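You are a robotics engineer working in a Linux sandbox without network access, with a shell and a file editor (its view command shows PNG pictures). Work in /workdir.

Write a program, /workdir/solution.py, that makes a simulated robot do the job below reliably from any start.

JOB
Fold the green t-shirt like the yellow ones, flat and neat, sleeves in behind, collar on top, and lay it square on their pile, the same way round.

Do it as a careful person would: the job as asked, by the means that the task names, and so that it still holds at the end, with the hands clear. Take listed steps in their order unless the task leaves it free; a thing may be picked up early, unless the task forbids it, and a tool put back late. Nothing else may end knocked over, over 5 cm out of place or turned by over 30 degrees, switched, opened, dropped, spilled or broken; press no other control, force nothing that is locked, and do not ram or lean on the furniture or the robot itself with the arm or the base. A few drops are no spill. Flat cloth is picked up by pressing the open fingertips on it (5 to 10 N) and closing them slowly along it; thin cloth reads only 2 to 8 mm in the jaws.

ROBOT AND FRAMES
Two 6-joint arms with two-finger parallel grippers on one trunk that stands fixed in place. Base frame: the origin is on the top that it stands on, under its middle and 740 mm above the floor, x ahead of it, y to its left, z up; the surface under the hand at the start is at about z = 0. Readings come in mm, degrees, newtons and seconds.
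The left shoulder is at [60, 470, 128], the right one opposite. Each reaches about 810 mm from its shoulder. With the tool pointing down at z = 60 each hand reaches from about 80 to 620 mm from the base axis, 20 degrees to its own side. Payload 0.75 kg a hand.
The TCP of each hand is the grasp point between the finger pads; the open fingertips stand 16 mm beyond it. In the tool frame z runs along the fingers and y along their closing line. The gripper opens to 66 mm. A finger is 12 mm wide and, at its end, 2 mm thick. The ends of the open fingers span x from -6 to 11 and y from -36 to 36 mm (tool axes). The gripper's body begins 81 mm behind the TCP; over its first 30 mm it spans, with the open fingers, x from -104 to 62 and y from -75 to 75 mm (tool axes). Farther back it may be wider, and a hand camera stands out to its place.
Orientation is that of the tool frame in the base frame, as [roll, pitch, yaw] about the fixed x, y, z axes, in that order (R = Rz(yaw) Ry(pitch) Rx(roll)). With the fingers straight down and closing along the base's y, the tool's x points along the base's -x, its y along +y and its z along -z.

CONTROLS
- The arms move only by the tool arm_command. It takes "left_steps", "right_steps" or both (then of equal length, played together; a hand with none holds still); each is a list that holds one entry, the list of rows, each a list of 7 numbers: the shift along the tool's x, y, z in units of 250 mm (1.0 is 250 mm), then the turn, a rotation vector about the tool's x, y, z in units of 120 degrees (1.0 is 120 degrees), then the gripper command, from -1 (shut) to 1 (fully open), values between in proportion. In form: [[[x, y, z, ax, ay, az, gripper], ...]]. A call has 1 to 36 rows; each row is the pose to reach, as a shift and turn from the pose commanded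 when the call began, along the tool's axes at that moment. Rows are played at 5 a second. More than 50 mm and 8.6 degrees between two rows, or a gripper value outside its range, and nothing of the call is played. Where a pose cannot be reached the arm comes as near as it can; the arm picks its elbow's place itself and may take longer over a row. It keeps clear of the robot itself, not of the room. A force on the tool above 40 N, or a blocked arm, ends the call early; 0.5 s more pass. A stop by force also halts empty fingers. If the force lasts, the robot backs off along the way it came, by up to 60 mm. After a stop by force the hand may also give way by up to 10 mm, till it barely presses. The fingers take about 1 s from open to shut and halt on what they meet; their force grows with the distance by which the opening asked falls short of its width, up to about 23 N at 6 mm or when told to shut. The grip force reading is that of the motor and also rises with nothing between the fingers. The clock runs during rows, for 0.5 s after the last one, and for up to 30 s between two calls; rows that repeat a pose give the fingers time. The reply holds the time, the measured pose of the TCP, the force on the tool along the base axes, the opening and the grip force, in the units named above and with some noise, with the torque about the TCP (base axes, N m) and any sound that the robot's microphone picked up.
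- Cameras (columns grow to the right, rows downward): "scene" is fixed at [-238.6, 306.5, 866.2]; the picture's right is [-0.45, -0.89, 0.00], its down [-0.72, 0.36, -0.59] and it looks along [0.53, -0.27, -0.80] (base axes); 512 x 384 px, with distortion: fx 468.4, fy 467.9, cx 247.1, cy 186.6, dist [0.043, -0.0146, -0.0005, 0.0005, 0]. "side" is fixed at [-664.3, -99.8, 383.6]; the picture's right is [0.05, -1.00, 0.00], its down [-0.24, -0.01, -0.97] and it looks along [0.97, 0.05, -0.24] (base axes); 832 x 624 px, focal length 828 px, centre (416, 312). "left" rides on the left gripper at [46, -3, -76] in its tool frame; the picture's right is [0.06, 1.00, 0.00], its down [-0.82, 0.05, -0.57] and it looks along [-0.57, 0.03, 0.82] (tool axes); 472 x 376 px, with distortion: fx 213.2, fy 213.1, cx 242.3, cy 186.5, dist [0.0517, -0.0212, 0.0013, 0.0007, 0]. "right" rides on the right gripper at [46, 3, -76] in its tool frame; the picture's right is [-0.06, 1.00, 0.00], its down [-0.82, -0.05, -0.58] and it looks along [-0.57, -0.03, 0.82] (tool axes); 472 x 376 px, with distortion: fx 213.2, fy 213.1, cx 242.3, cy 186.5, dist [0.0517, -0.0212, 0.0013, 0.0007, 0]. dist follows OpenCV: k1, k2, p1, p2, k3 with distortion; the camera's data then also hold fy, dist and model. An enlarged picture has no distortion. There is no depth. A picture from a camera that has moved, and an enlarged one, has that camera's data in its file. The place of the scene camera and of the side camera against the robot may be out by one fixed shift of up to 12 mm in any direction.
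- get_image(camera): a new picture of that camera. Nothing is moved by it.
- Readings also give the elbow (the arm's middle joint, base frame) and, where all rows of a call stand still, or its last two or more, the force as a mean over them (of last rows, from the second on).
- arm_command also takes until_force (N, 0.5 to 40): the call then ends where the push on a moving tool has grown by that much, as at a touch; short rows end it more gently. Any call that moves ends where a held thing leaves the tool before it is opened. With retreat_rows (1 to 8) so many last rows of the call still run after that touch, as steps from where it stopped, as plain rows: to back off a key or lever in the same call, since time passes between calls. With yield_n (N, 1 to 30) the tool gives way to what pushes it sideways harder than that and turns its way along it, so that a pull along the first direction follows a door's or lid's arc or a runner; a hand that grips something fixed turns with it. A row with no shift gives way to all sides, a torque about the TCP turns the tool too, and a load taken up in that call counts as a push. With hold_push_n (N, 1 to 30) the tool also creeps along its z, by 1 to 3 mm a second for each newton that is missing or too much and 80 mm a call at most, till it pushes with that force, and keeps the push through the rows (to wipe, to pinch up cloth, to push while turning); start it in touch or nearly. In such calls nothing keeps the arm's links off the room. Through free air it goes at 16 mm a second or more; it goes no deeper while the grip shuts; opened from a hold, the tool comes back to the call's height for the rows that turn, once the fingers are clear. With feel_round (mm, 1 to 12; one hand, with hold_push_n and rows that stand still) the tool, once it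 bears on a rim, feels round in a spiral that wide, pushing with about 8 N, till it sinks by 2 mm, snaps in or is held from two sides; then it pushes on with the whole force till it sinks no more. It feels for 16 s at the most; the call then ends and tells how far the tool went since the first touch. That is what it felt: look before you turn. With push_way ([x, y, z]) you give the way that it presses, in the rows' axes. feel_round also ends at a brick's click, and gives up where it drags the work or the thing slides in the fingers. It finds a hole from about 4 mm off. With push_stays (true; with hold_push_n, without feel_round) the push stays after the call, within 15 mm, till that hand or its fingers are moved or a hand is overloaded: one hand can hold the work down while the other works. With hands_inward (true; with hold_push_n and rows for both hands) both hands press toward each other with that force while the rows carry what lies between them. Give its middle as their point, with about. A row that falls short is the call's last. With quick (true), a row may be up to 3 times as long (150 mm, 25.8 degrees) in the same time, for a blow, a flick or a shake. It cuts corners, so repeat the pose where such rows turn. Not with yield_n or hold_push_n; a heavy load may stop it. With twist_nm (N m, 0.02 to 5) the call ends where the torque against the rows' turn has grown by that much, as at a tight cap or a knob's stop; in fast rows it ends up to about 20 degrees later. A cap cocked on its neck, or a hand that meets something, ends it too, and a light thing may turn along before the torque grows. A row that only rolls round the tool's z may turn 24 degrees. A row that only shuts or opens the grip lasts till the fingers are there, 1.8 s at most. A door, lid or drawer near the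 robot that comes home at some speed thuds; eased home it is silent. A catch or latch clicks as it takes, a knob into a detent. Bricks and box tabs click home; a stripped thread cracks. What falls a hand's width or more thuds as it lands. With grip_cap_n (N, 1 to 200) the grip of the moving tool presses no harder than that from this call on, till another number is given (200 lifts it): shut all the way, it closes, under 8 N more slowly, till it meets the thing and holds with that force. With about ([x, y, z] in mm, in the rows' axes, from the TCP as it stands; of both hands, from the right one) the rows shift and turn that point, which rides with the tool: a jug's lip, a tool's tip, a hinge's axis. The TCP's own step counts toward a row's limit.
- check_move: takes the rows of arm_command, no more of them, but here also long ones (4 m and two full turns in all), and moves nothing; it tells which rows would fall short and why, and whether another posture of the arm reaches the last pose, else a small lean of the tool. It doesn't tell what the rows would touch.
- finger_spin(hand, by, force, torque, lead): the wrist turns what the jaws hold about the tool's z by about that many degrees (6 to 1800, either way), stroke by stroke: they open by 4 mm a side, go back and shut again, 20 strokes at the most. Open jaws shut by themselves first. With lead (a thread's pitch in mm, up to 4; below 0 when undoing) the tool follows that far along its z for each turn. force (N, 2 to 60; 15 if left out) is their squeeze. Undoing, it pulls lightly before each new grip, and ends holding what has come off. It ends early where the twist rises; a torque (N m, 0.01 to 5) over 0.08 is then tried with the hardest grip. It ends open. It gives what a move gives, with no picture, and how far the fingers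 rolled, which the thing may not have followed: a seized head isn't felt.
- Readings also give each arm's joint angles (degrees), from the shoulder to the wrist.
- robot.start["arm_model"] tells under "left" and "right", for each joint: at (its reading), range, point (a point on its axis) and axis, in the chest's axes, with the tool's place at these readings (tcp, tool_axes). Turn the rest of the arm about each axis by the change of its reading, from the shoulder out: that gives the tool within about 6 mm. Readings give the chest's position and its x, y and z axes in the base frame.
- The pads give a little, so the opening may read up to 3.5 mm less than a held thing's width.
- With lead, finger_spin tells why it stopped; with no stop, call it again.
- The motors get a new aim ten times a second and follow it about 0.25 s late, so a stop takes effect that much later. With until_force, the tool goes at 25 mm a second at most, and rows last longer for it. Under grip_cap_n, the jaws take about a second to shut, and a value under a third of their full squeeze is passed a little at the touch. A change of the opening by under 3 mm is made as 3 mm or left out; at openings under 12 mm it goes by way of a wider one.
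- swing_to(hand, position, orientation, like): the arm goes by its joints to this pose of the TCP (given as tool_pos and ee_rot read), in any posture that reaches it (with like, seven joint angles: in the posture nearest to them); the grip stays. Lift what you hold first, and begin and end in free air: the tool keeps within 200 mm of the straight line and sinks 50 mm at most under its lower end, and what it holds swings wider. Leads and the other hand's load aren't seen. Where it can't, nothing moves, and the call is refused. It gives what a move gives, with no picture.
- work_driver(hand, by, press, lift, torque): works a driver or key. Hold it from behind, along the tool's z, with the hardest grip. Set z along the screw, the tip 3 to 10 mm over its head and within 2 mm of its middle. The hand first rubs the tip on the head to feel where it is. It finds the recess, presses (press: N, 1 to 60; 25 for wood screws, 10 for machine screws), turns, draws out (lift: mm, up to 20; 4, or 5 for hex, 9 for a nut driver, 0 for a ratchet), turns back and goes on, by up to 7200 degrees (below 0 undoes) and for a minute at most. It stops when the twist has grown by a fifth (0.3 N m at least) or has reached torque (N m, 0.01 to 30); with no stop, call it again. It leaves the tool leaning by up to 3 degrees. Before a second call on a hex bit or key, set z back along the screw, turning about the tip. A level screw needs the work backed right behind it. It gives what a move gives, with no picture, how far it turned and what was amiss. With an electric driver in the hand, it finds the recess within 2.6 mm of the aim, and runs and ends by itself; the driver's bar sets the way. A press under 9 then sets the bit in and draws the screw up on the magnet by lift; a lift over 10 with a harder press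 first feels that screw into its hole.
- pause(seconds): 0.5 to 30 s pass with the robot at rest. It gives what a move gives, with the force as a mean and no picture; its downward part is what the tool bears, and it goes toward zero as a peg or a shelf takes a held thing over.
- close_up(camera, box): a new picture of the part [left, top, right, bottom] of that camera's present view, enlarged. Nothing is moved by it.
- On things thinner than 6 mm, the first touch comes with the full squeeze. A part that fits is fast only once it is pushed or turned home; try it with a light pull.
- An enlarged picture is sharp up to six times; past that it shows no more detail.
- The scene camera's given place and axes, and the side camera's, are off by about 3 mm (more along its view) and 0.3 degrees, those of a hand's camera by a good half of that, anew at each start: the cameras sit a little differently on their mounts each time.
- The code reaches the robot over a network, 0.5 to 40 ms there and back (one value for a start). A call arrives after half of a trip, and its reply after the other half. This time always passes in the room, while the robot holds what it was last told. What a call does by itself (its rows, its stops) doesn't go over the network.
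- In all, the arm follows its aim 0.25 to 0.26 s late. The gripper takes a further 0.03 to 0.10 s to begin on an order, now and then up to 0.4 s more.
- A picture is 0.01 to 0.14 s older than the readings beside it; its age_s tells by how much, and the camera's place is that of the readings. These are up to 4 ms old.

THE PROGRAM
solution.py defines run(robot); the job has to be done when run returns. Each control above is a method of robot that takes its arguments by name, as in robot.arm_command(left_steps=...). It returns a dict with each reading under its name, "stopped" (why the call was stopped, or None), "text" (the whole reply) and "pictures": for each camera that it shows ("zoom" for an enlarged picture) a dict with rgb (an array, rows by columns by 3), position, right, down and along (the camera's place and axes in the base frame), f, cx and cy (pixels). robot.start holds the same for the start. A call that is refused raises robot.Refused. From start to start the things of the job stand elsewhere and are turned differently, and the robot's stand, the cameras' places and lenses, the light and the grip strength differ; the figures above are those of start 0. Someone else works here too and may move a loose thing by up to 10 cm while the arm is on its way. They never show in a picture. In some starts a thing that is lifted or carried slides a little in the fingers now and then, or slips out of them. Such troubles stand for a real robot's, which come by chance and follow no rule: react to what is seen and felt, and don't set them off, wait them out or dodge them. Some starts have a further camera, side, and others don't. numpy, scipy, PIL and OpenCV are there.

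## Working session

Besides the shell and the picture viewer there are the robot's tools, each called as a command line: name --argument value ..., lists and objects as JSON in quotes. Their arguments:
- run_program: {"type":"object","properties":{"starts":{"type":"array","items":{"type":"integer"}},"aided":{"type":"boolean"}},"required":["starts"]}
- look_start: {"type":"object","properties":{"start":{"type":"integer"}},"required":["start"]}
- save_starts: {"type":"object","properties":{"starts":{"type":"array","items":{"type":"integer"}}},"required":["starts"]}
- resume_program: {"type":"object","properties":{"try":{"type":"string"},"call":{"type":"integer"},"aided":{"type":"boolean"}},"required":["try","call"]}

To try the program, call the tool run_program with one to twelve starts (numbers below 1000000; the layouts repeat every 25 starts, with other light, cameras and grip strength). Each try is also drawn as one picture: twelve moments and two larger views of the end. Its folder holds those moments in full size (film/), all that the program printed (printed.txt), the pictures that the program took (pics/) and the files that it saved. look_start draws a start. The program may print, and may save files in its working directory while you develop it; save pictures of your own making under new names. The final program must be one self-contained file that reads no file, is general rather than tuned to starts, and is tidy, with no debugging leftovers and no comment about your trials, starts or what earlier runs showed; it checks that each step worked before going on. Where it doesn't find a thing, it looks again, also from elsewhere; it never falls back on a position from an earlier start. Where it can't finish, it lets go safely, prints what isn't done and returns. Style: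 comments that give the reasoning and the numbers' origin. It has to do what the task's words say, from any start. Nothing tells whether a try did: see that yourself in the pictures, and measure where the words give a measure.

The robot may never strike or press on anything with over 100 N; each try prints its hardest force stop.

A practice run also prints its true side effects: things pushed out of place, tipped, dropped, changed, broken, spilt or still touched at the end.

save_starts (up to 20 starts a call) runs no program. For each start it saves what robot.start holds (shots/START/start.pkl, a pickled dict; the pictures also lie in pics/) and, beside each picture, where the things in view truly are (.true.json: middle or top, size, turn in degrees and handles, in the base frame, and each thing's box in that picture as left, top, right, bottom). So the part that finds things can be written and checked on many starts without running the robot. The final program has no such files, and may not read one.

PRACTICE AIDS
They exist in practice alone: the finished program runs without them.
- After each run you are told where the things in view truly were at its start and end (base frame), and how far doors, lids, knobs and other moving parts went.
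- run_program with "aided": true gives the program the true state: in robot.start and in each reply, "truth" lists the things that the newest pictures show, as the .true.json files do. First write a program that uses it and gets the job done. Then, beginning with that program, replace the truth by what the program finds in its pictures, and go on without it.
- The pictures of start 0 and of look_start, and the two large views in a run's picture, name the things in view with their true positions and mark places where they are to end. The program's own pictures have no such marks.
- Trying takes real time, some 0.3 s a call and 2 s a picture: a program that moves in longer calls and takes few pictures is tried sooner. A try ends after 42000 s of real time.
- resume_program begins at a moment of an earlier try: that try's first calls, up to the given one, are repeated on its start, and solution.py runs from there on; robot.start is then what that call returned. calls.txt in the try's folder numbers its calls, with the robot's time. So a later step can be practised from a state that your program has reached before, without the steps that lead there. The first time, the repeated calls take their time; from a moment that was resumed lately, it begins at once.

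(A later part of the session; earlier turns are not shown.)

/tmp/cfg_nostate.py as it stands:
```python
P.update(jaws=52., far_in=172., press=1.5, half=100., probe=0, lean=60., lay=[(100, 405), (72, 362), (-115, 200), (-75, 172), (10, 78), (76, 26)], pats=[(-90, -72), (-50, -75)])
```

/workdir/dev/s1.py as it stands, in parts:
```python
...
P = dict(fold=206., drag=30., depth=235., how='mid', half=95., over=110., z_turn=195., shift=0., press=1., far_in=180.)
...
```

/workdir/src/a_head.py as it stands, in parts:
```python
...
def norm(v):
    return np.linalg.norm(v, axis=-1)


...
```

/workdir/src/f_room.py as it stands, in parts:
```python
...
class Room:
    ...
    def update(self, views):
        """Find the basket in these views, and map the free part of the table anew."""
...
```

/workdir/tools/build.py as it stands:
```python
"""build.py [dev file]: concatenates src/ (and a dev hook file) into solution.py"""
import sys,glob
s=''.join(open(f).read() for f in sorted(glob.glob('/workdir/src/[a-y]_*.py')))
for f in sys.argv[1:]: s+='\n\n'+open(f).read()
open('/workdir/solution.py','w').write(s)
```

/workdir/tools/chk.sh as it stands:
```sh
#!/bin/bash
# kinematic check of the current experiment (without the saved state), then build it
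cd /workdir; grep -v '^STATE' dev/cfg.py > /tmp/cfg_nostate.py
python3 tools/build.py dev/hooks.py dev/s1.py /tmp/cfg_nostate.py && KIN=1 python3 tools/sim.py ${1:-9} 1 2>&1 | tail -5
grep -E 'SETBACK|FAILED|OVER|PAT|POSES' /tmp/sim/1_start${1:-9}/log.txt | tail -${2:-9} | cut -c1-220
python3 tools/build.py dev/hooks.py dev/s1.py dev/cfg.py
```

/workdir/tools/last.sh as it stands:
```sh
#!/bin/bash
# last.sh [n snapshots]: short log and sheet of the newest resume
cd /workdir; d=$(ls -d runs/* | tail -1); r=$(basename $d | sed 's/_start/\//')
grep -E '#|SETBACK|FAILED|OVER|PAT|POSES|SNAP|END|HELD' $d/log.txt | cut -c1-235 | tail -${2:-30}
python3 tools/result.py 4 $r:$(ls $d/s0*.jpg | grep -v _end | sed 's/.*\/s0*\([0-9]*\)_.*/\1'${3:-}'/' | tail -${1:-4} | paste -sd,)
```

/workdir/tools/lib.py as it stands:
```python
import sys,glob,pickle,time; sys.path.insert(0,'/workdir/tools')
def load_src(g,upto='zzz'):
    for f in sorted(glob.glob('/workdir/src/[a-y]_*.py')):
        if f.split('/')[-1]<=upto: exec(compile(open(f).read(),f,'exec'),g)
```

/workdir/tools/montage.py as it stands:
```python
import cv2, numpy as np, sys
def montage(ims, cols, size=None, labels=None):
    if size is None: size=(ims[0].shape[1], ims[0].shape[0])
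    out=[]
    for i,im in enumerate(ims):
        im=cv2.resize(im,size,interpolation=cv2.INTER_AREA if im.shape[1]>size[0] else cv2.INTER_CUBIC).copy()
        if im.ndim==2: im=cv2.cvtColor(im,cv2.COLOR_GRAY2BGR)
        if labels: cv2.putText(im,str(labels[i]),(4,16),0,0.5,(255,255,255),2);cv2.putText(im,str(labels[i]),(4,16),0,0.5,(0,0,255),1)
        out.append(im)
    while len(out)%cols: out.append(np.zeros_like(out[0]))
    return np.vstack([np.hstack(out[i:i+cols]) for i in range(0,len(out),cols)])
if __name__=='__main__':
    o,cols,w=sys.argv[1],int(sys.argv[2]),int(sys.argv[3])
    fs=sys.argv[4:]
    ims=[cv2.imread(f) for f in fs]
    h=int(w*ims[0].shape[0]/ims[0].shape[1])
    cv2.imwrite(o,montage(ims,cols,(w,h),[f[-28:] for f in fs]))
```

View /workdir/view/sheet.jpg

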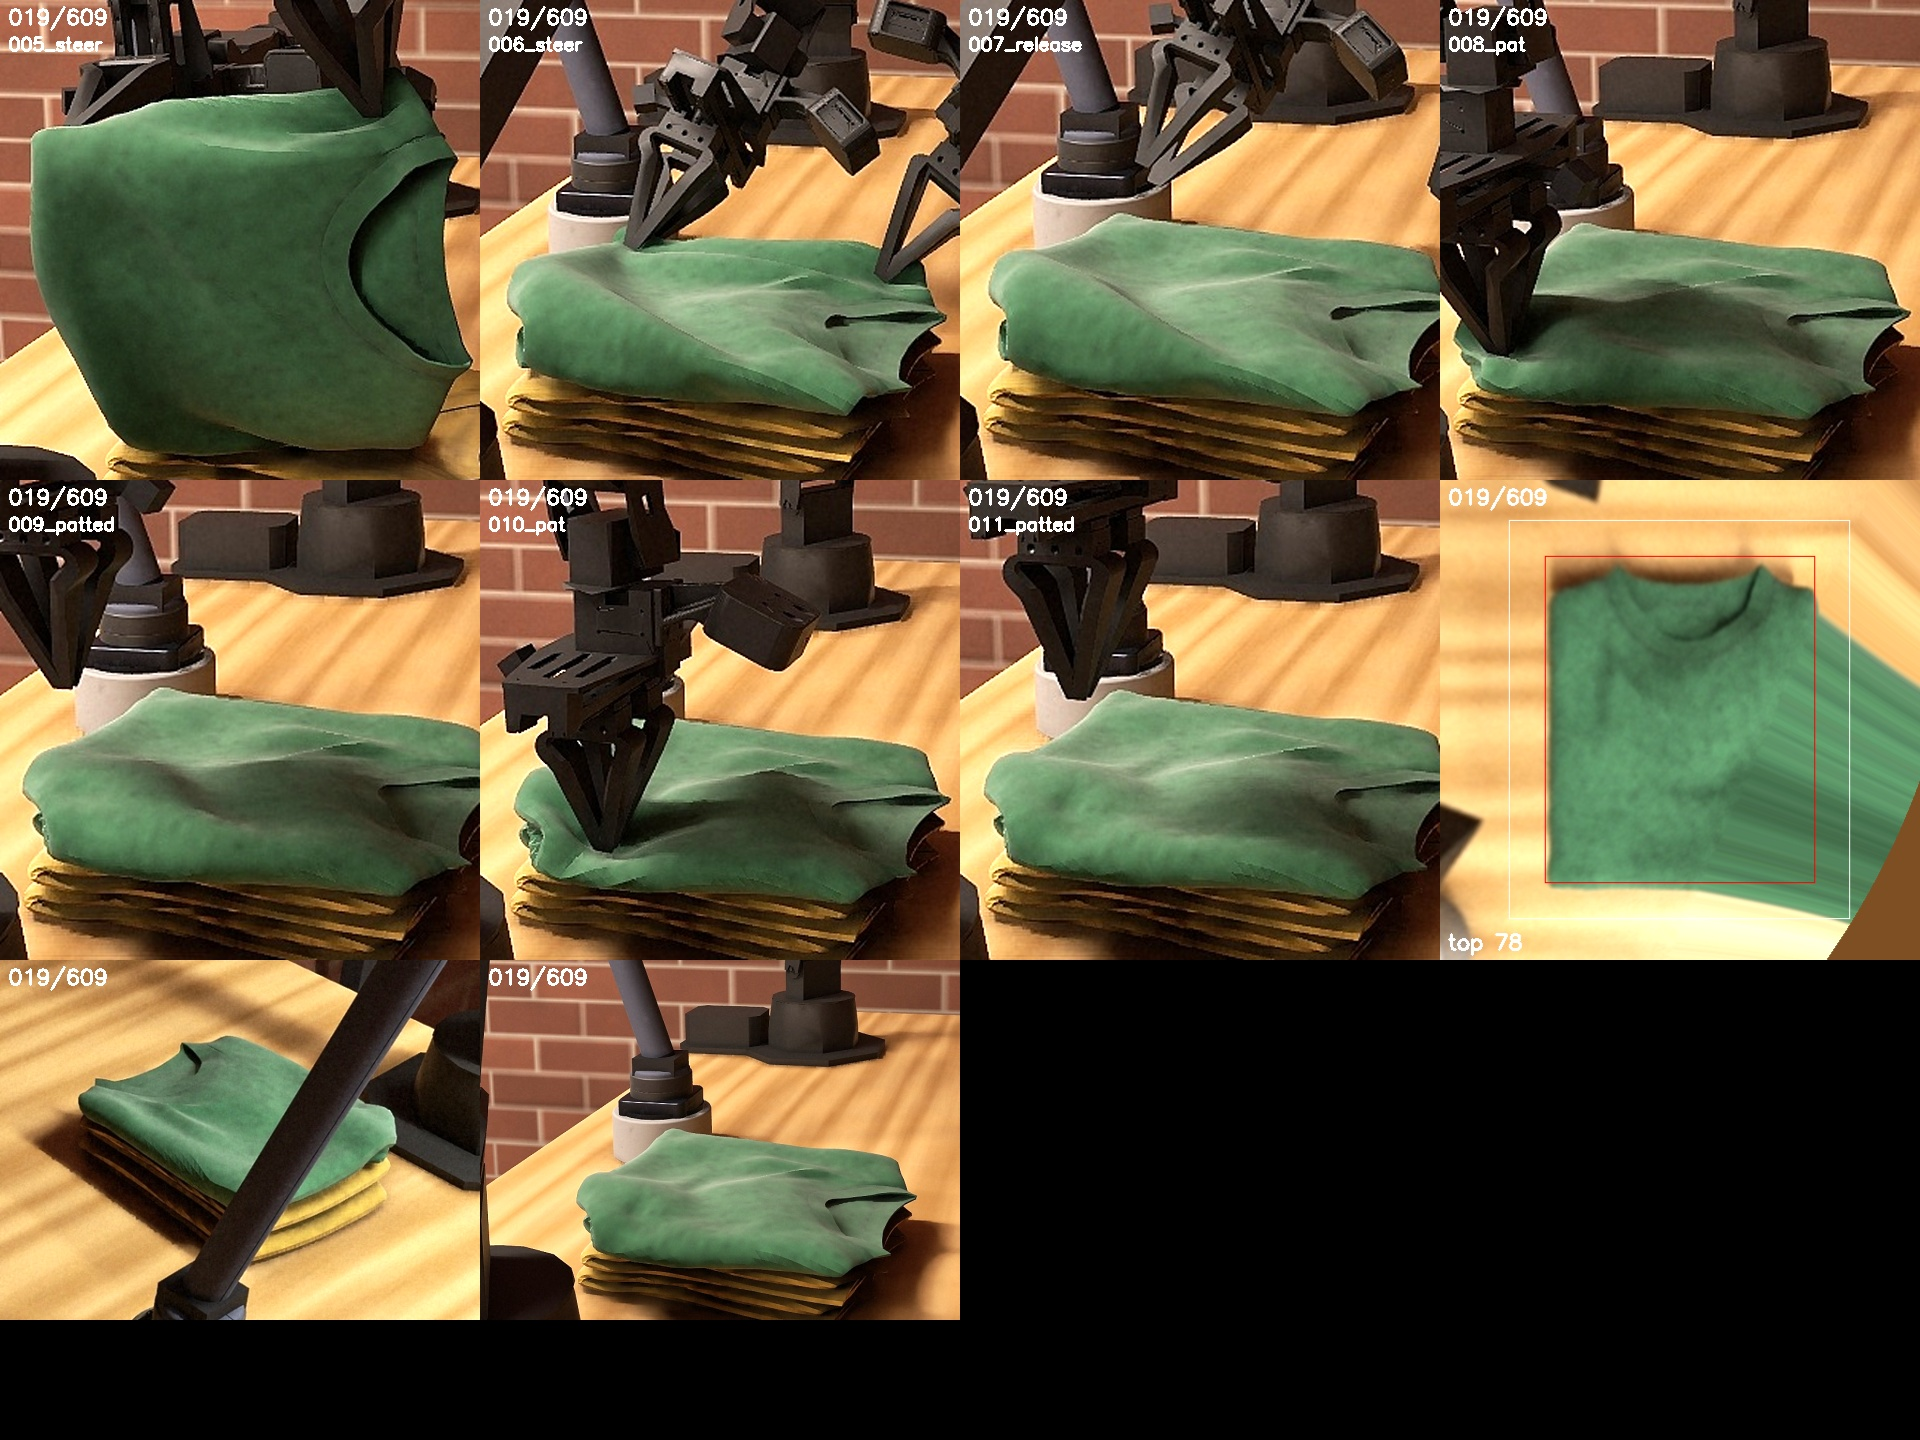

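```bash
cd /workdir && cat > tools/el2d.py <<'E'
"""2-D heavy elastica with friction and self-contact, many paths at once"""
import numpy as np, cv2, sys
def run(paths,LG=29.,MU=.6,LEN=335.,ds=6.,speed=130.):
    n=int(LEN/ds)+1; M=len(paths); g=9810.; B=g*LG**3/ds**4; k=6e6; dt=1.5e-4
    cum=[np.r_[0,np.cumsum(np.linalg.norm(np.diff(p,axis=0),axis=1))] for p in paths]; T=max(c[-1] for c in cum)/speed+.6
    x=np.array([np.c_[np.full(n,p[0][0]),p[0][1]-ds*np.arange(n)] for p in paths],float); v=0*x; frames=[]
    ts=np.arange(0,T,dt); H=np.array([[np.interp(ts*speed,c,np.array(p)[:,i]) for i in(0,1)] for p,c in zip(paths,cum)]).transpose(2,0,1)
    for s,t in enumerate(ts):
        if s%20==0:
            d=x[:,:,None]-x[:,None]; far=(np.arange(n)[None]-np.arange(n)[:,None])>4
            gr=np.where(far[None]&(abs(d[...,0])<ds*.6)&(x[:,None,:,1]<12)&(d[...,1]>0),x[:,None,:,1]+7,0).max(2)
        e=np.diff(x,axis=1); l=np.linalg.norm(e,axis=2,keepdims=True); u=e/l; ten=k*(l-ds)*u+400*(np.diff(v,axis=1)*u).sum(2,keepdims=True)*u
        f=np.zeros_like(x); f[:,:-1]+=ten; f[:,1:]-=ten; c=np.diff(x,2,axis=1)*B; f[:,:-2]-=c; f[:,1:-1]+=2*c; f[:,2:]-=c; f[...,1]-=g
        v+=dt*f; v*=1-dt*8; push=np.maximum(np.minimum((gr-x[...,1])/dt,60)-v[...,1],0); v[...,1]+=push; v[...,0]=np.sign(v[...,0])*np.maximum(abs(v[...,0])-MU*push,0)
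        v[:,0]=(H[s]-x[:,0])/dt; x+=dt*v
        if s%int(.25/dt)==0: frames.append(x.copy())
    return np.array(frames+[x])
def show(paths,F):
    ims=[]
    for m,p in enumerate(paths):
        im=np.full((300,300,3),255,np.uint8); px=lambda q:np.int32(np.c_[150+np.array(q)[:,0],290-np.array(q)[:,1]])
        for f in F[:-1,m]: cv2.polylines(im,[px(f)],0,(190,190,190))
        cv2.polylines(im,[px(F[-1,m])],0,(0,0,255),2); cv2.polylines(im,[px(p)],0,(255,0,0)); x=F[-1,m]; i=x[:,0].argmin()
        s=f'edge {x[i,0]:.0f} s {i*6} tip {x[-1,0]:.0f} top {x[10:,1].max():.0f}'; print(p,s); cv2.putText(im,s,(3,15),0,.5,0); ims.append(im)
    ims+=[0*im]*(-len(ims)%6); cv2.imwrite('/workdir/view/el.png',np.vstack([np.hstack(ims[i:i+6]) for i in range(0,len(ims),6)]))
if __name__=='__main__':
    S=[(70,385),(45,345)]; E=[(10,74),(85,20)]
    paths=[S+[(-103,190),(-75,168)]+E]
    for o in(85,70,55,40):
        for z1,z2 in((200,170),(215,150),(230,130),(200,110)): paths.append(S+[(-o,z1),(-o,z2)]+E)
    show(paths,run(paths,LG=float(sys.argv[1]),MU=float(sys.argv[2])))
E
(python3 tools/el2d.py 22 .6 > /tmp/a.txt &) ; sleep 1; time python3 tools/el2d.py 29 .6; sleep 3; cat /tmp/a.txt | cut -d']' -f2 | paste -sd'|'
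```

```text
[(70, 385), (45, 345), (-103, 190), (-75, 168), (10, 74), (85, 20)] edge -84 s 180 tip 58 top 26
[(70, 385), (45, 345), (-85, 200), (-85, 170), (10, 74), (85, 20)] edge -83 s 180 tip 58 top 26
[(70, 385), (45, 345), (-85, 215), (-85, 150), (10, 74), (85, 20)] edge -84 s 180 tip 58 top 26
[(70, 385), (45, 345), (-85, 230), (-85, 130), (10, 74), (85, 20)] edge -84 s 180 tip 56 top 26
[(70, 385), (45, 345), (-85, 200), (-85, 110), (10, 74), (85, 20)] edge -83 s 180 tip 58 top 26
[(70, 385), (45, 345), (-70, 200), (-70, 170), (10, 74), (85, 20)] edge -83 s 180 tip 59 top 26
[(70, 385), (45, 345), (-70, 215), (-70, 150), (10, 74), (85, 20)] edge -83 s 180 tip 59 top 26
[(70, 385), (45, 345), (-70, 230), (-70, 130), (10, 74), (85, 20)] edge -84 s 180 tip 58 top 26
[(70, 385), (45, 345), (-70, 200), (-70, 110), (10, 74), (85, 20)] edge -83 s 180 tip 59 top 26
[(70, 385), (45, 345), (-55, 200), (-55, 170), (10, 74), (85, 20)] edge -83 s 180 tip 60 top 26
[(70, 385), (45, 345), (-55, 215), (-55, 150), (10, 74), (85, 20)] edge -83 s 180 tip 59 top 26
[(70, 385), (45, 345), (-55, 230), (-55, 130), (10, 74), (85, 20)] edge -83 s 180 tip 59 top 26
[(70, 385), (45, 345), (-55, 200), (-55, 110), (10, 74), (85, 20)] edge -83 s 180 tip 60 top 26
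[(70, 385), (45, 345), (-40, 200), (-40, 170), (10, 74), (85, 20)] edge -83 s 180 tip 60 top 26
[(70, 385), (45, 345), (-40, 215), (-40, 150), (10, 74), (85, 20)] edge -83 s 180 tip 60 top 26
[(70, 385), (45, 345), (-40, 230), (-40, 130), (10, 74), (85, 20)] edge -83 s 180 tip 59 top 26
[(70, 385), (45, 345), (-40, 200), (-40, 110), (10, 74), (85, 20)] edge -83 s 180 tip 60 top 26
 edge -86 s 180 tip 58 top 20| edge -86 s 180 tip 59 top 20| edge -86 s 180 tip 58 top 20| edge -87 s 180 tip 56 top 19| edge -86 s 180 tip 59 top 20| edge -85 s 180 tip 59 top 20| edge -85 s 180 tip 59 top 20| edge -86 s 180 tip 58 top 20| edge -85 s 180 tip 59 top 20| edge -85 s 180 tip 60 top 20| edge -85 s 180 tip 59 top 20| edge -85 s 180 tip 59 top 20| edge -85 s 180 tip 60 top 20| edge -85 s 180 tip 60 top 20| edge -85 s 180 tip 60 top 20| edge -85 s 180 tip 60 top 20| edge -85 s 180 tip 60 top 20
real	0m9.049s
user	0m8.504s
sys	0m0.209s
```

View /workdir/view/el.png

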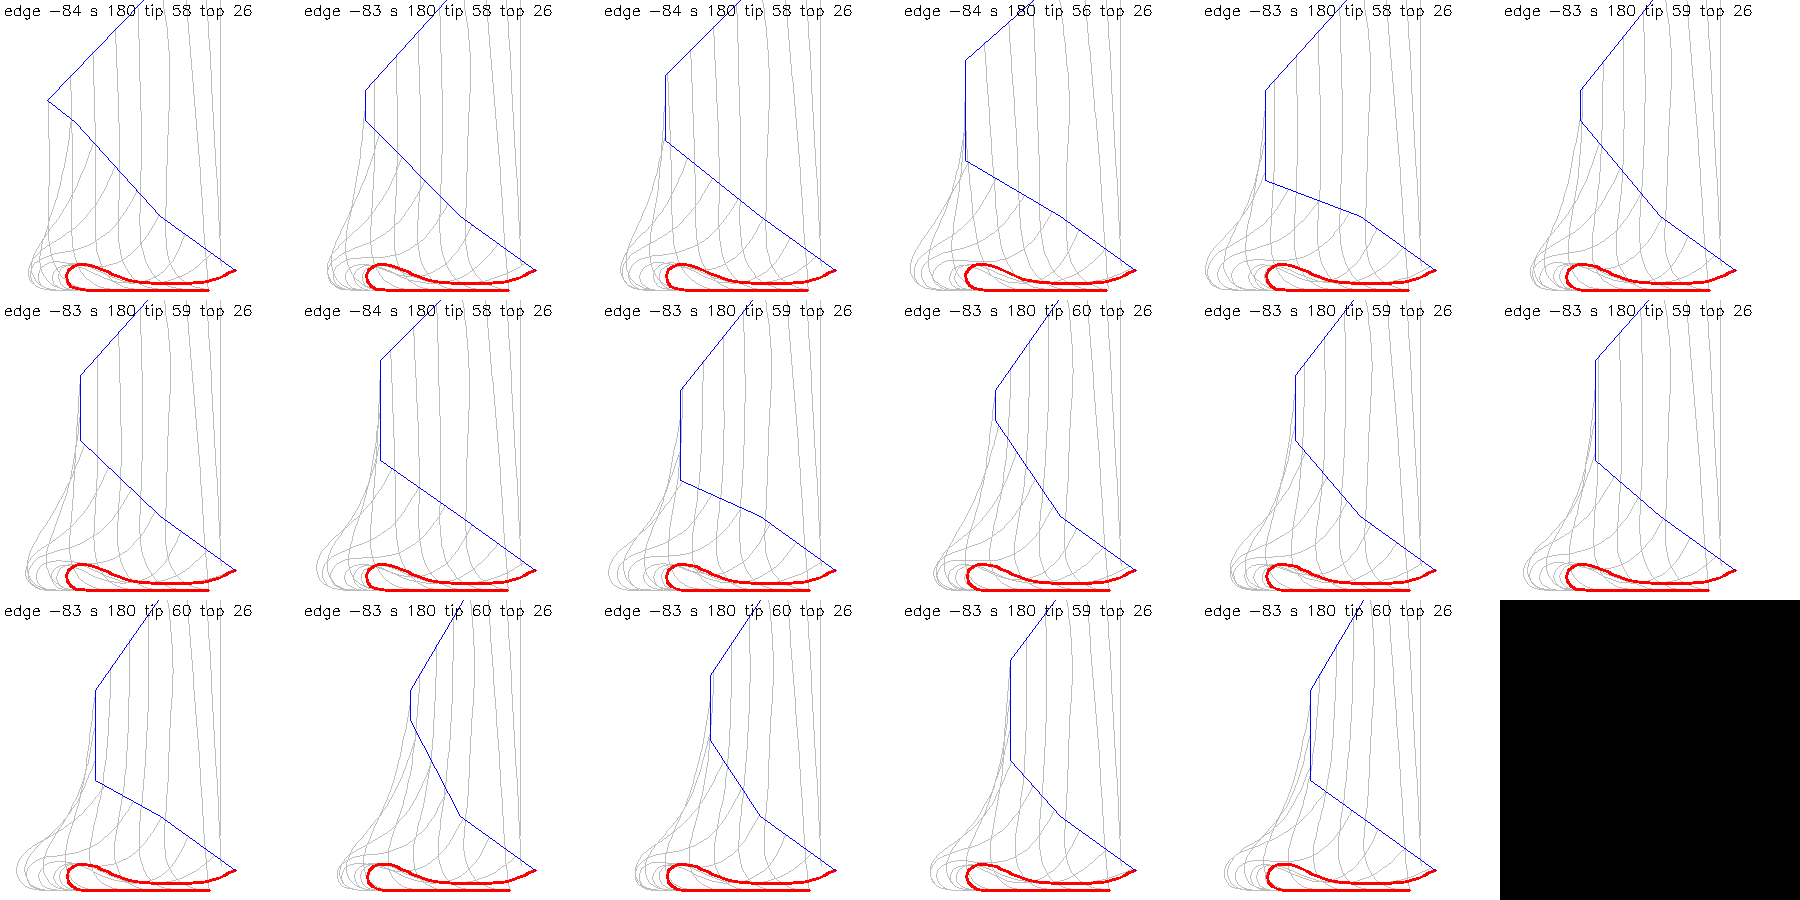

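```bash
cd /workdir && cat > dev/cfg.py <<'E'
STATE = '/workdir/runs/017_start609/state151_fold_onto_pile.pkl'
P.update(jaws=52., far_in=172., press=1.5, half=100., probe=0, lean=60., lay=[(100, 405), (72, 362), (-48, 255), (-50, 165), (10, 78), (76, 26)], pats=[(-88, -70), (-85, 68)])
E
tools/chk.sh 9 6
```

```text
9 1 robot s 185 real 49 extent on pile [-114.  103.] [296. 445.] neck [163. 202.] hems [[276.0, 278.0], [18.0, 103.0]]
      POSES {left:P([  69. -281.  292.],y-4,l[  1. -75.]),right:P([ 239. -293.  292.],y-4,l[11. 11.])} TIPS [  69. -281.  292.] [ 239. -293.  292.]
OVER 48
      POSES {left:P([  78. -157.   63.],y-4,l[  1. -30.]),right:P([ 248. -169.   63.],y-4,l[-24. -38.])} TIPS [  78. -157.   63.] [ 248. -169.   63.]
    POSES {left:P([  78. -136.  103.],y-4,l[  1. -30.]),right:P([ 264. -143.  103.],y-4,l[-24. -38.])} TIPS [  78. -136.  103.] [ 264. -143.  103.]
PAT P([  77. -303.   57.],y-4,l[0. 0.]) [  77. -303.   47.]
PAT P([  90. -166.   57.],y-4,l[0. 0.]) [  90. -166.   47.]
```

resume_program --try "017_start609" --call 151 --aided true

```text
start 609: the program ran to its end; ended at 250 s after 57 calls; force stops 0; side effects: none; picture: runs/020_start609/film.png
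truly, at the start (base frame, mm): green t-shirt middle [164.0, 206.0, 22.0], its own corners (two of the hem, then the upper outer ends) [[165.0, 150.0, 3.0], [160.0, 212.0, 2.0], [234.0, 211.0, 1.0], [41.0, 211.0, 2.0]], the middle of its top edge [150.0, 262.0, 2.0], 22% lying open; shallow washing basket middle [450.0, 520.0, 35.0], turned -90.0 degrees; folded yellow t-shirt middle [166.0, -239.0, 31.0], turned -94.0 degrees; folded yellow t-shirt middle [164.0, -239.0, 10.0], turned -97.0 degrees
truly, at the end (base frame, mm): green t-shirt middle [148.0, -237.0, 56.0], its own corners (two of the hem, then the upper outer ends) [[251.0, -172.0, 43.0], [213.0, -240.0, 43.0], [165.0, -201.0, 43.0], [191.0, -244.0, 59.0]], the middle of its top edge [264.0, -250.0, 43.0], 29% lying open; folded yellow t-shirt middle [166.0, -239.0, 31.0], turned -94.0 degrees; shallow washing basket middle [450.0, 520.0, 35.0], turned -90.0 degrees; folded yellow t-shirt middle [164.0, -239.0, 10.0], turned -97.0 degrees
```

```bash
cd /workdir; tools/last.sh 7 32 s
```

```text
    #169 t=211.3 rows 3 real 27 l [  68. -149.  401.] w 5.5 g 17.3 Fz 4 r [ 241. -170.  406.] w 6.0 g 20.1 Fz 7 
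    SNAP 4 fold_onto_pile corners [[269, -156, 378], [224, -151, 135], [171, -194, 73], [193, -143, 275]] neck [273, -190, 316] open 0.1 top 413.0
    POSES {left:P([  68. -159.  397.],y-4,l[  1. -60.]),right:P([ 238. -173.  397.],y176,l[ 0. 15.])} TIPS [  72. -159.  392.] [ 241. -166.  391.]
      #172 t=213.2 rows 6 real 44 l [  52. -266.  290.] w 5.2 g 17.2 Fz 2 r [ 224. -292.  310.] w 6.0 g 19.9 Fz 4 
      SNAP 5 steer corners [[254, -280, 283], [215, -240, 52], [164, -202, 47], [185, -272, 174]] neck [263, -308, 221] open 0.12 top 317.0
      POSES {left:P([  56. -279.  295.],y-4,l[ -0. -75.]),right:P([ 225. -292.  296.],y176,l[ 3. 15.])} TIPS [  61. -280.  285.] [ 226. -290.  294.]
OVER 48
      #175 t=216.7 rows 14 real 112 l [  71. -145.   61.] w 5.7 g 18.8 Fz 2 r [ 241. -167.   79.] w 6.0 g 19.7 Fz 0 
      SNAP 6 steer corners [[253, -174, 43], [214, -239, 43], [164, -201, 43], [192, -242, 59]] neck [263, -251, 43] open 0.27 top 105.0
      POSES {left:P([  65. -155.   71.],y-4,l[-22. -39.]),right:P([ 235. -169.   63.],y176,l[-26. -15.])} TIPS [  69. -155.   54.] [ 234. -172.   64.]
    #178 t=218.7 rows 5 real 61 l [  83. -119.   90.] w 29.6 g 0.0 Fz -2 r [ 258. -150.  116.] w 29.9 g 0.0 Fz -2 
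    SNAP 7 release corners [[252, -172, 43], [213, -240, 43], [165, -201, 43], [191, -244, 58]] neck [264, -250, 43] open 0.28 top 102.0
    POSES {left:P([  79. -128.  111.],y-4,l[-22. -39.]),right:P([ 252. -154.  103.],y176,l[-26. -15.])} TIPS [  80. -128.   83.] [ 251. -155.  102.]
    #181 t=222.3 rows 15 real 25 l [382. 299. 346.] w 65.8 g 0.1 Fz -7 
    #182 t=225.1 rows 8 real 12 r [  72. -302.  134.] w 4.9 g 0.1 Fz 1 
    #183 t=228.6 rows 7 real 62 r [  74. -302.   63.] w 3.9 g 0.1 Fz 10 
    SNAP 8 pat corners [[252, -172, 43], [213, -240, 43], [165, -201, 43], [191, -244, 59]] neck [264, -250, 43] open 0.28 top 84.0
PAT P([  73. -302.   55.],y175,l[0. 0.]) [  77. -301.   47.]
    #186 t=229.8 rows 3 real 35 r [  71. -305.  138.] w 3.9 g 0.0 Fz -4 
    SNAP 9 patted corners [[252, -172, 43], [213, -240, 43], [165, -201, 43], [191, -244, 58]] neck [264, -250, 43] open 0.28 top 91.0
    #189 t=235.7 rows 26 real 27 r [  87. -169.  132.] w 3.9 g 0.0 Fz -1 
    #190 t=239.5 rows 7 real 54 r [  89. -165.   68.] w 3.9 g 0.0 Fz 3 stopped in row 7 (right hand): the force on the tool changed by as much as was asked; the commanded pose now lies on the row's line, as far along as the tool got
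    SNAP 10 pat corners [[251, -172, 43], [213, -240, 43], [165, -201, 43], [191, -243, 59]] neck [263, -249, 43] open 0.29 top 91.0
PAT P([  87. -165.   55.],y-5,l[0. 0.]) [  90. -164.   52.]
    #193 t=240.7 rows 3 real 37 r [  86. -167.  135.] w 3.9 g 0.1 Fz -4 
    SNAP 11 patted corners [[251, -172, 43], [213, -240, 43], [165, -201, 43], [191, -244, 59]] neck [264, -250, 43] open 0.29 top 90.0
  #196 t=244.3 rows 15 real 18 r [ 376. -298.  345.] w 66.0 g 0.1 Fz -7 
    #197 t=246.5 rows 8 real 9 r [ 129. -301.  322.] w 66.0 g 0.0 Fz 3 
    #199 t=248.1 rows 5 real 7 r [ 169. -217.  320.] w 66.0 g 0.0 Fz -5 
    #201 t=250.2 rows 8 real 6 r [ 380. -300.  348.] w 66.0 g 0.0 Fz -7 
SNAP 13 end corners [[251, -172, 43], [213, -240, 43], [165, -201, 43], [191, -244, 59]] neck [264, -250, 43] open 0.29 top 90.0
END 250.2 910.2013823986053 {'name': 'green t-shirt', 'centre': [148.0, -237.0, 56.0], 'corners': [[248.0, -341.0, 43.0], [251.0, -150.0, 64.0], [54.0, -150.0, 59.0], [54.0, -312.0, 49.0]], 'top_z': 90.0, 'own_corners': [[251.0, -172.0
```

View /workdir/view/sheet.jpg

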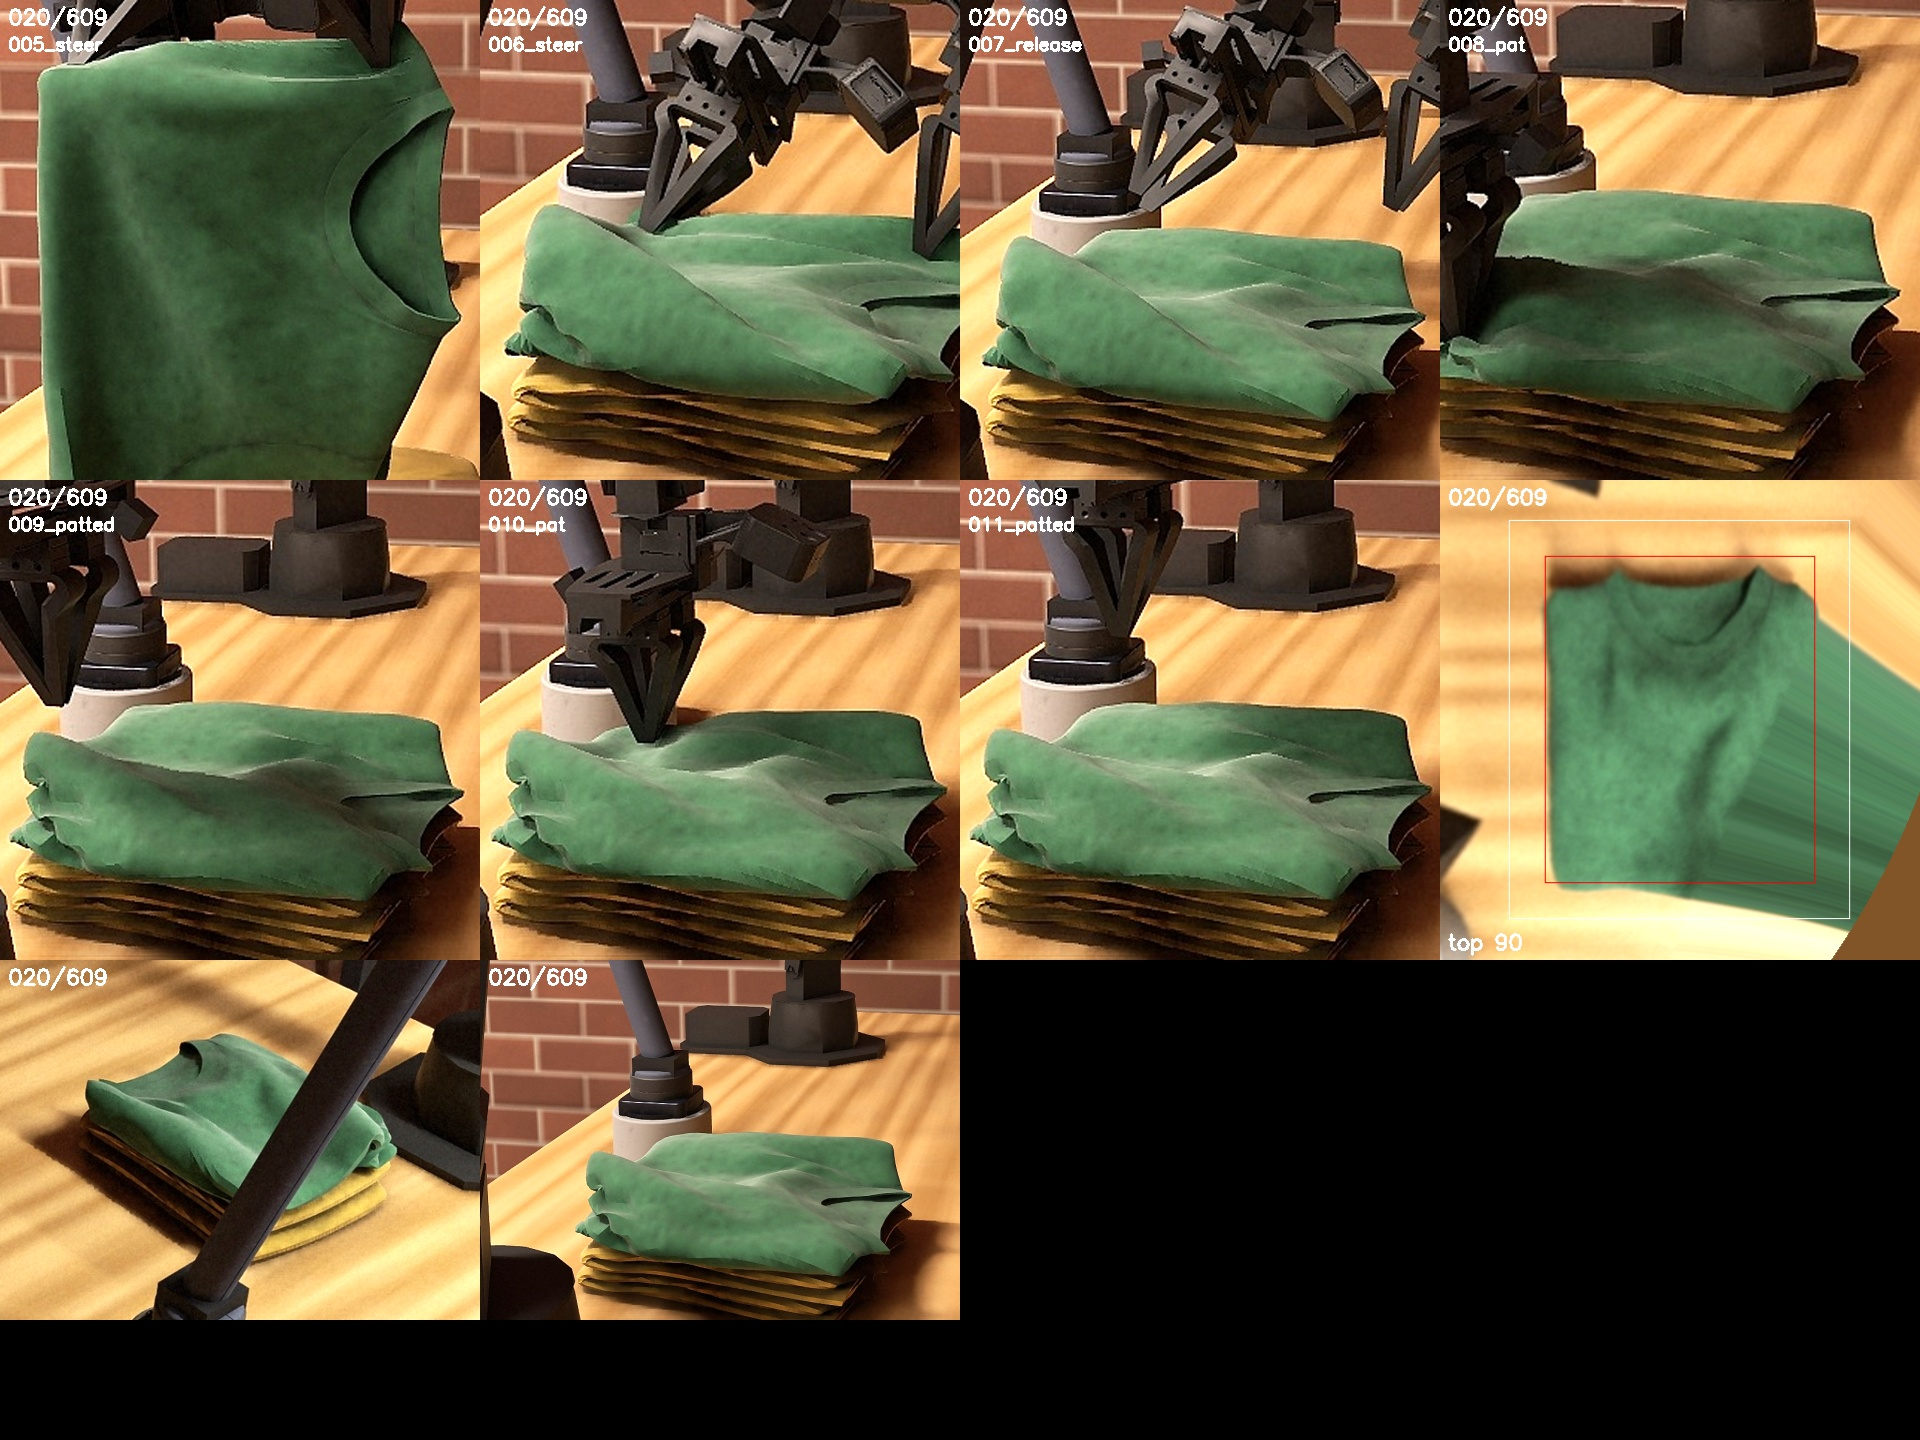

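```bash
cd /workdir && cat tools/reach1.py; cat tools/truth.py; cat tools/places.py | head -40
```

```text
import sys; sys.path.insert(0,'/workdir/tools')
from lib import load_src; from truth import truth
load_src(globals())
A=Arms.__new__(Arms); A.offsets={h:np.zeros(6) for h in HANDS}
def room_for(c,h,bk):
    r=Room.__new__(Room); p=Pile.__new__(Pile); p.middle,p.heading,p.length,p.width,p.top=np.array(c,float),h,222,184,42; r.pile=p; r.far=bk[0]+180
    r.to_basket=signed_distance(filled(np.array(bk)+np.array([(-120,-155),(120,-155),(120,155),(-120,155)]))); r.to_pile=signed_distance(filled(p.outline(4))); return r
def best(r,hand,tip,yaw):
    g=-99
    for lean in placed(LEANS,0,azimuth(hand,tip)):
        q=A.joints_for(hand,Pose(tip,yaw,lean),0)
        if q is not None: g=max(g,r.clearance(body(hand,q)))
    return g
for s in range(25):
    T=truth(s); p=T.get('pile')
    if not p: continue
    h=wrap(p['yaw']+90); out=[]
    for name,a,pts in (('S1near',-96,lambda o:[(110,417),(-o,210),(0,110),(80,58)]),('S1far',68,lambda o:[(110,417),(-o,210),(0,110),(80,58)]),('S2near',-96,lambda o:[(-o+40,417),(0,110),(-80,62)])):
        res=[]
        for o in (110,150):
            for sh in range(0,200,10):
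                c=np.array(p['centre'][:2])+sh*unit(h+90); r=room_for(c,h,T['basket']['centre'][:2])
                if all(best(r,L,at(placed((a,b),c,h),z),h)>5 for b,z in pts(o)): break
            res.append((sh,int(signed_distance(filled(r.pile.outline(4)))[tuple(np.int32(cells((0,0))))]-48)))
        out.append(f'{name} '+' '.join(f'{a:3d}({b:3d})' for a,b in res))
    print(f"{s:2d} {p['centre'][:2]} {h:4.0f}",' | '.join(out),flush=True)
import json,glob
def truth(s):
    T={}
    for f in sorted(glob.glob(f'/workdir/shots/{s}/pics/*.true.json')):
        d=json.load(open(f)); d=d if isinstance(d,list) else d.get('things',d)
        for t in d: T[{'green':'green','shall':'basket'}.get(t['name'][:5],'pile' if t['centre'][2]>25 else 'under')]=t
    return T
"""Draw the planner's placements on the true layouts."""
import sys; sys.path.insert(0,'/workdir/tools')
import numpy as np, cv2, importlib.util, os, types
from truth import truth
from montage import montage
os.makedirs('/tmp/pl',exist_ok=True); os.chdir('/tmp/pl')
sp=importlib.util.spec_from_file_location('sol','/workdir/solution.py');M=importlib.util.module_from_spec(sp);sp.loader.exec_module(M)
def room_of(S):
    T=truth(S); TP=T.get('pile') or dict(centre=[58,-198],yaw=-68); BK=np.array(T['basket']['centre'][:2])
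    room=M.Room.__new__(M.Room); room.far=BK[0]+180; p=room.pile=M.Pile.__new__(M.Pile); p.middle=np.array(TP['centre'][:2],float); p.heading=TP['yaw']+90; p.length,p.width,p.top=222,183,40
    room.to_basket=M.signed_distance(M.filled(BK+np.array([[120,155],[-120,155],[-120,-155],[120,-155]]))); M.fuse=lambda *a:np.zeros((len(M.MAP_X),len(M.MAP_Y))); room.update([]); return room,T
if __name__=='__main__':
  ims=[]
  for S in range(25):
    room,T=room_of(S); f=M.Folder.__new__(M.Folder); f.room=room; f.arms=types.SimpleNamespace(reading={'time':0}); got=[]
    class Done(Exception): pass
    place=room.place
    def spy(o,v,h): r=place(o,v,h); got.append((o,v,r)); raise Done
    room.place=spy; M.dump=lambda *a,**k:0
    for fn in (f.trail,f.lay_taut,f.lay_flat):
        try: fn()
        except Done: pass
    im=np.uint8(np.where(room.free[...,None]>0,(230,230,230),(120,120,120))).copy(); px=lambda p:np.int32(M.cells(p)[...,::-1]); txt=[]
    for (o,v,(org,turn)),c in zip(got,((200,120,0),(0,0,200),(0,130,0))):
        W=M.placed(o,org,turn); cv2.polylines(im,[px(W)],True,c,2)
        inner=M.lookup(room.free,M.spots(M.filled(W))).min(); reach=min(r-M.norm(M.placed(p,org,turn)-M.SHOULDER[h][:2]) for h,p,r in v)
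        txt.append(f'{turn} free {inner:.0f} reach {reach:.0f}')
    print(S,'far',room.far,'pile',room.pile.middle,' | '.join(txt))
    im=im[::-1,::-1].copy(); cv2.putText(im,str(S),(5,25),0,.9,(0,0,0),2); ims.append(im)
  cv2.imwrite('/workdir/view/places.png',montage(ims,5,(366,288)))
```

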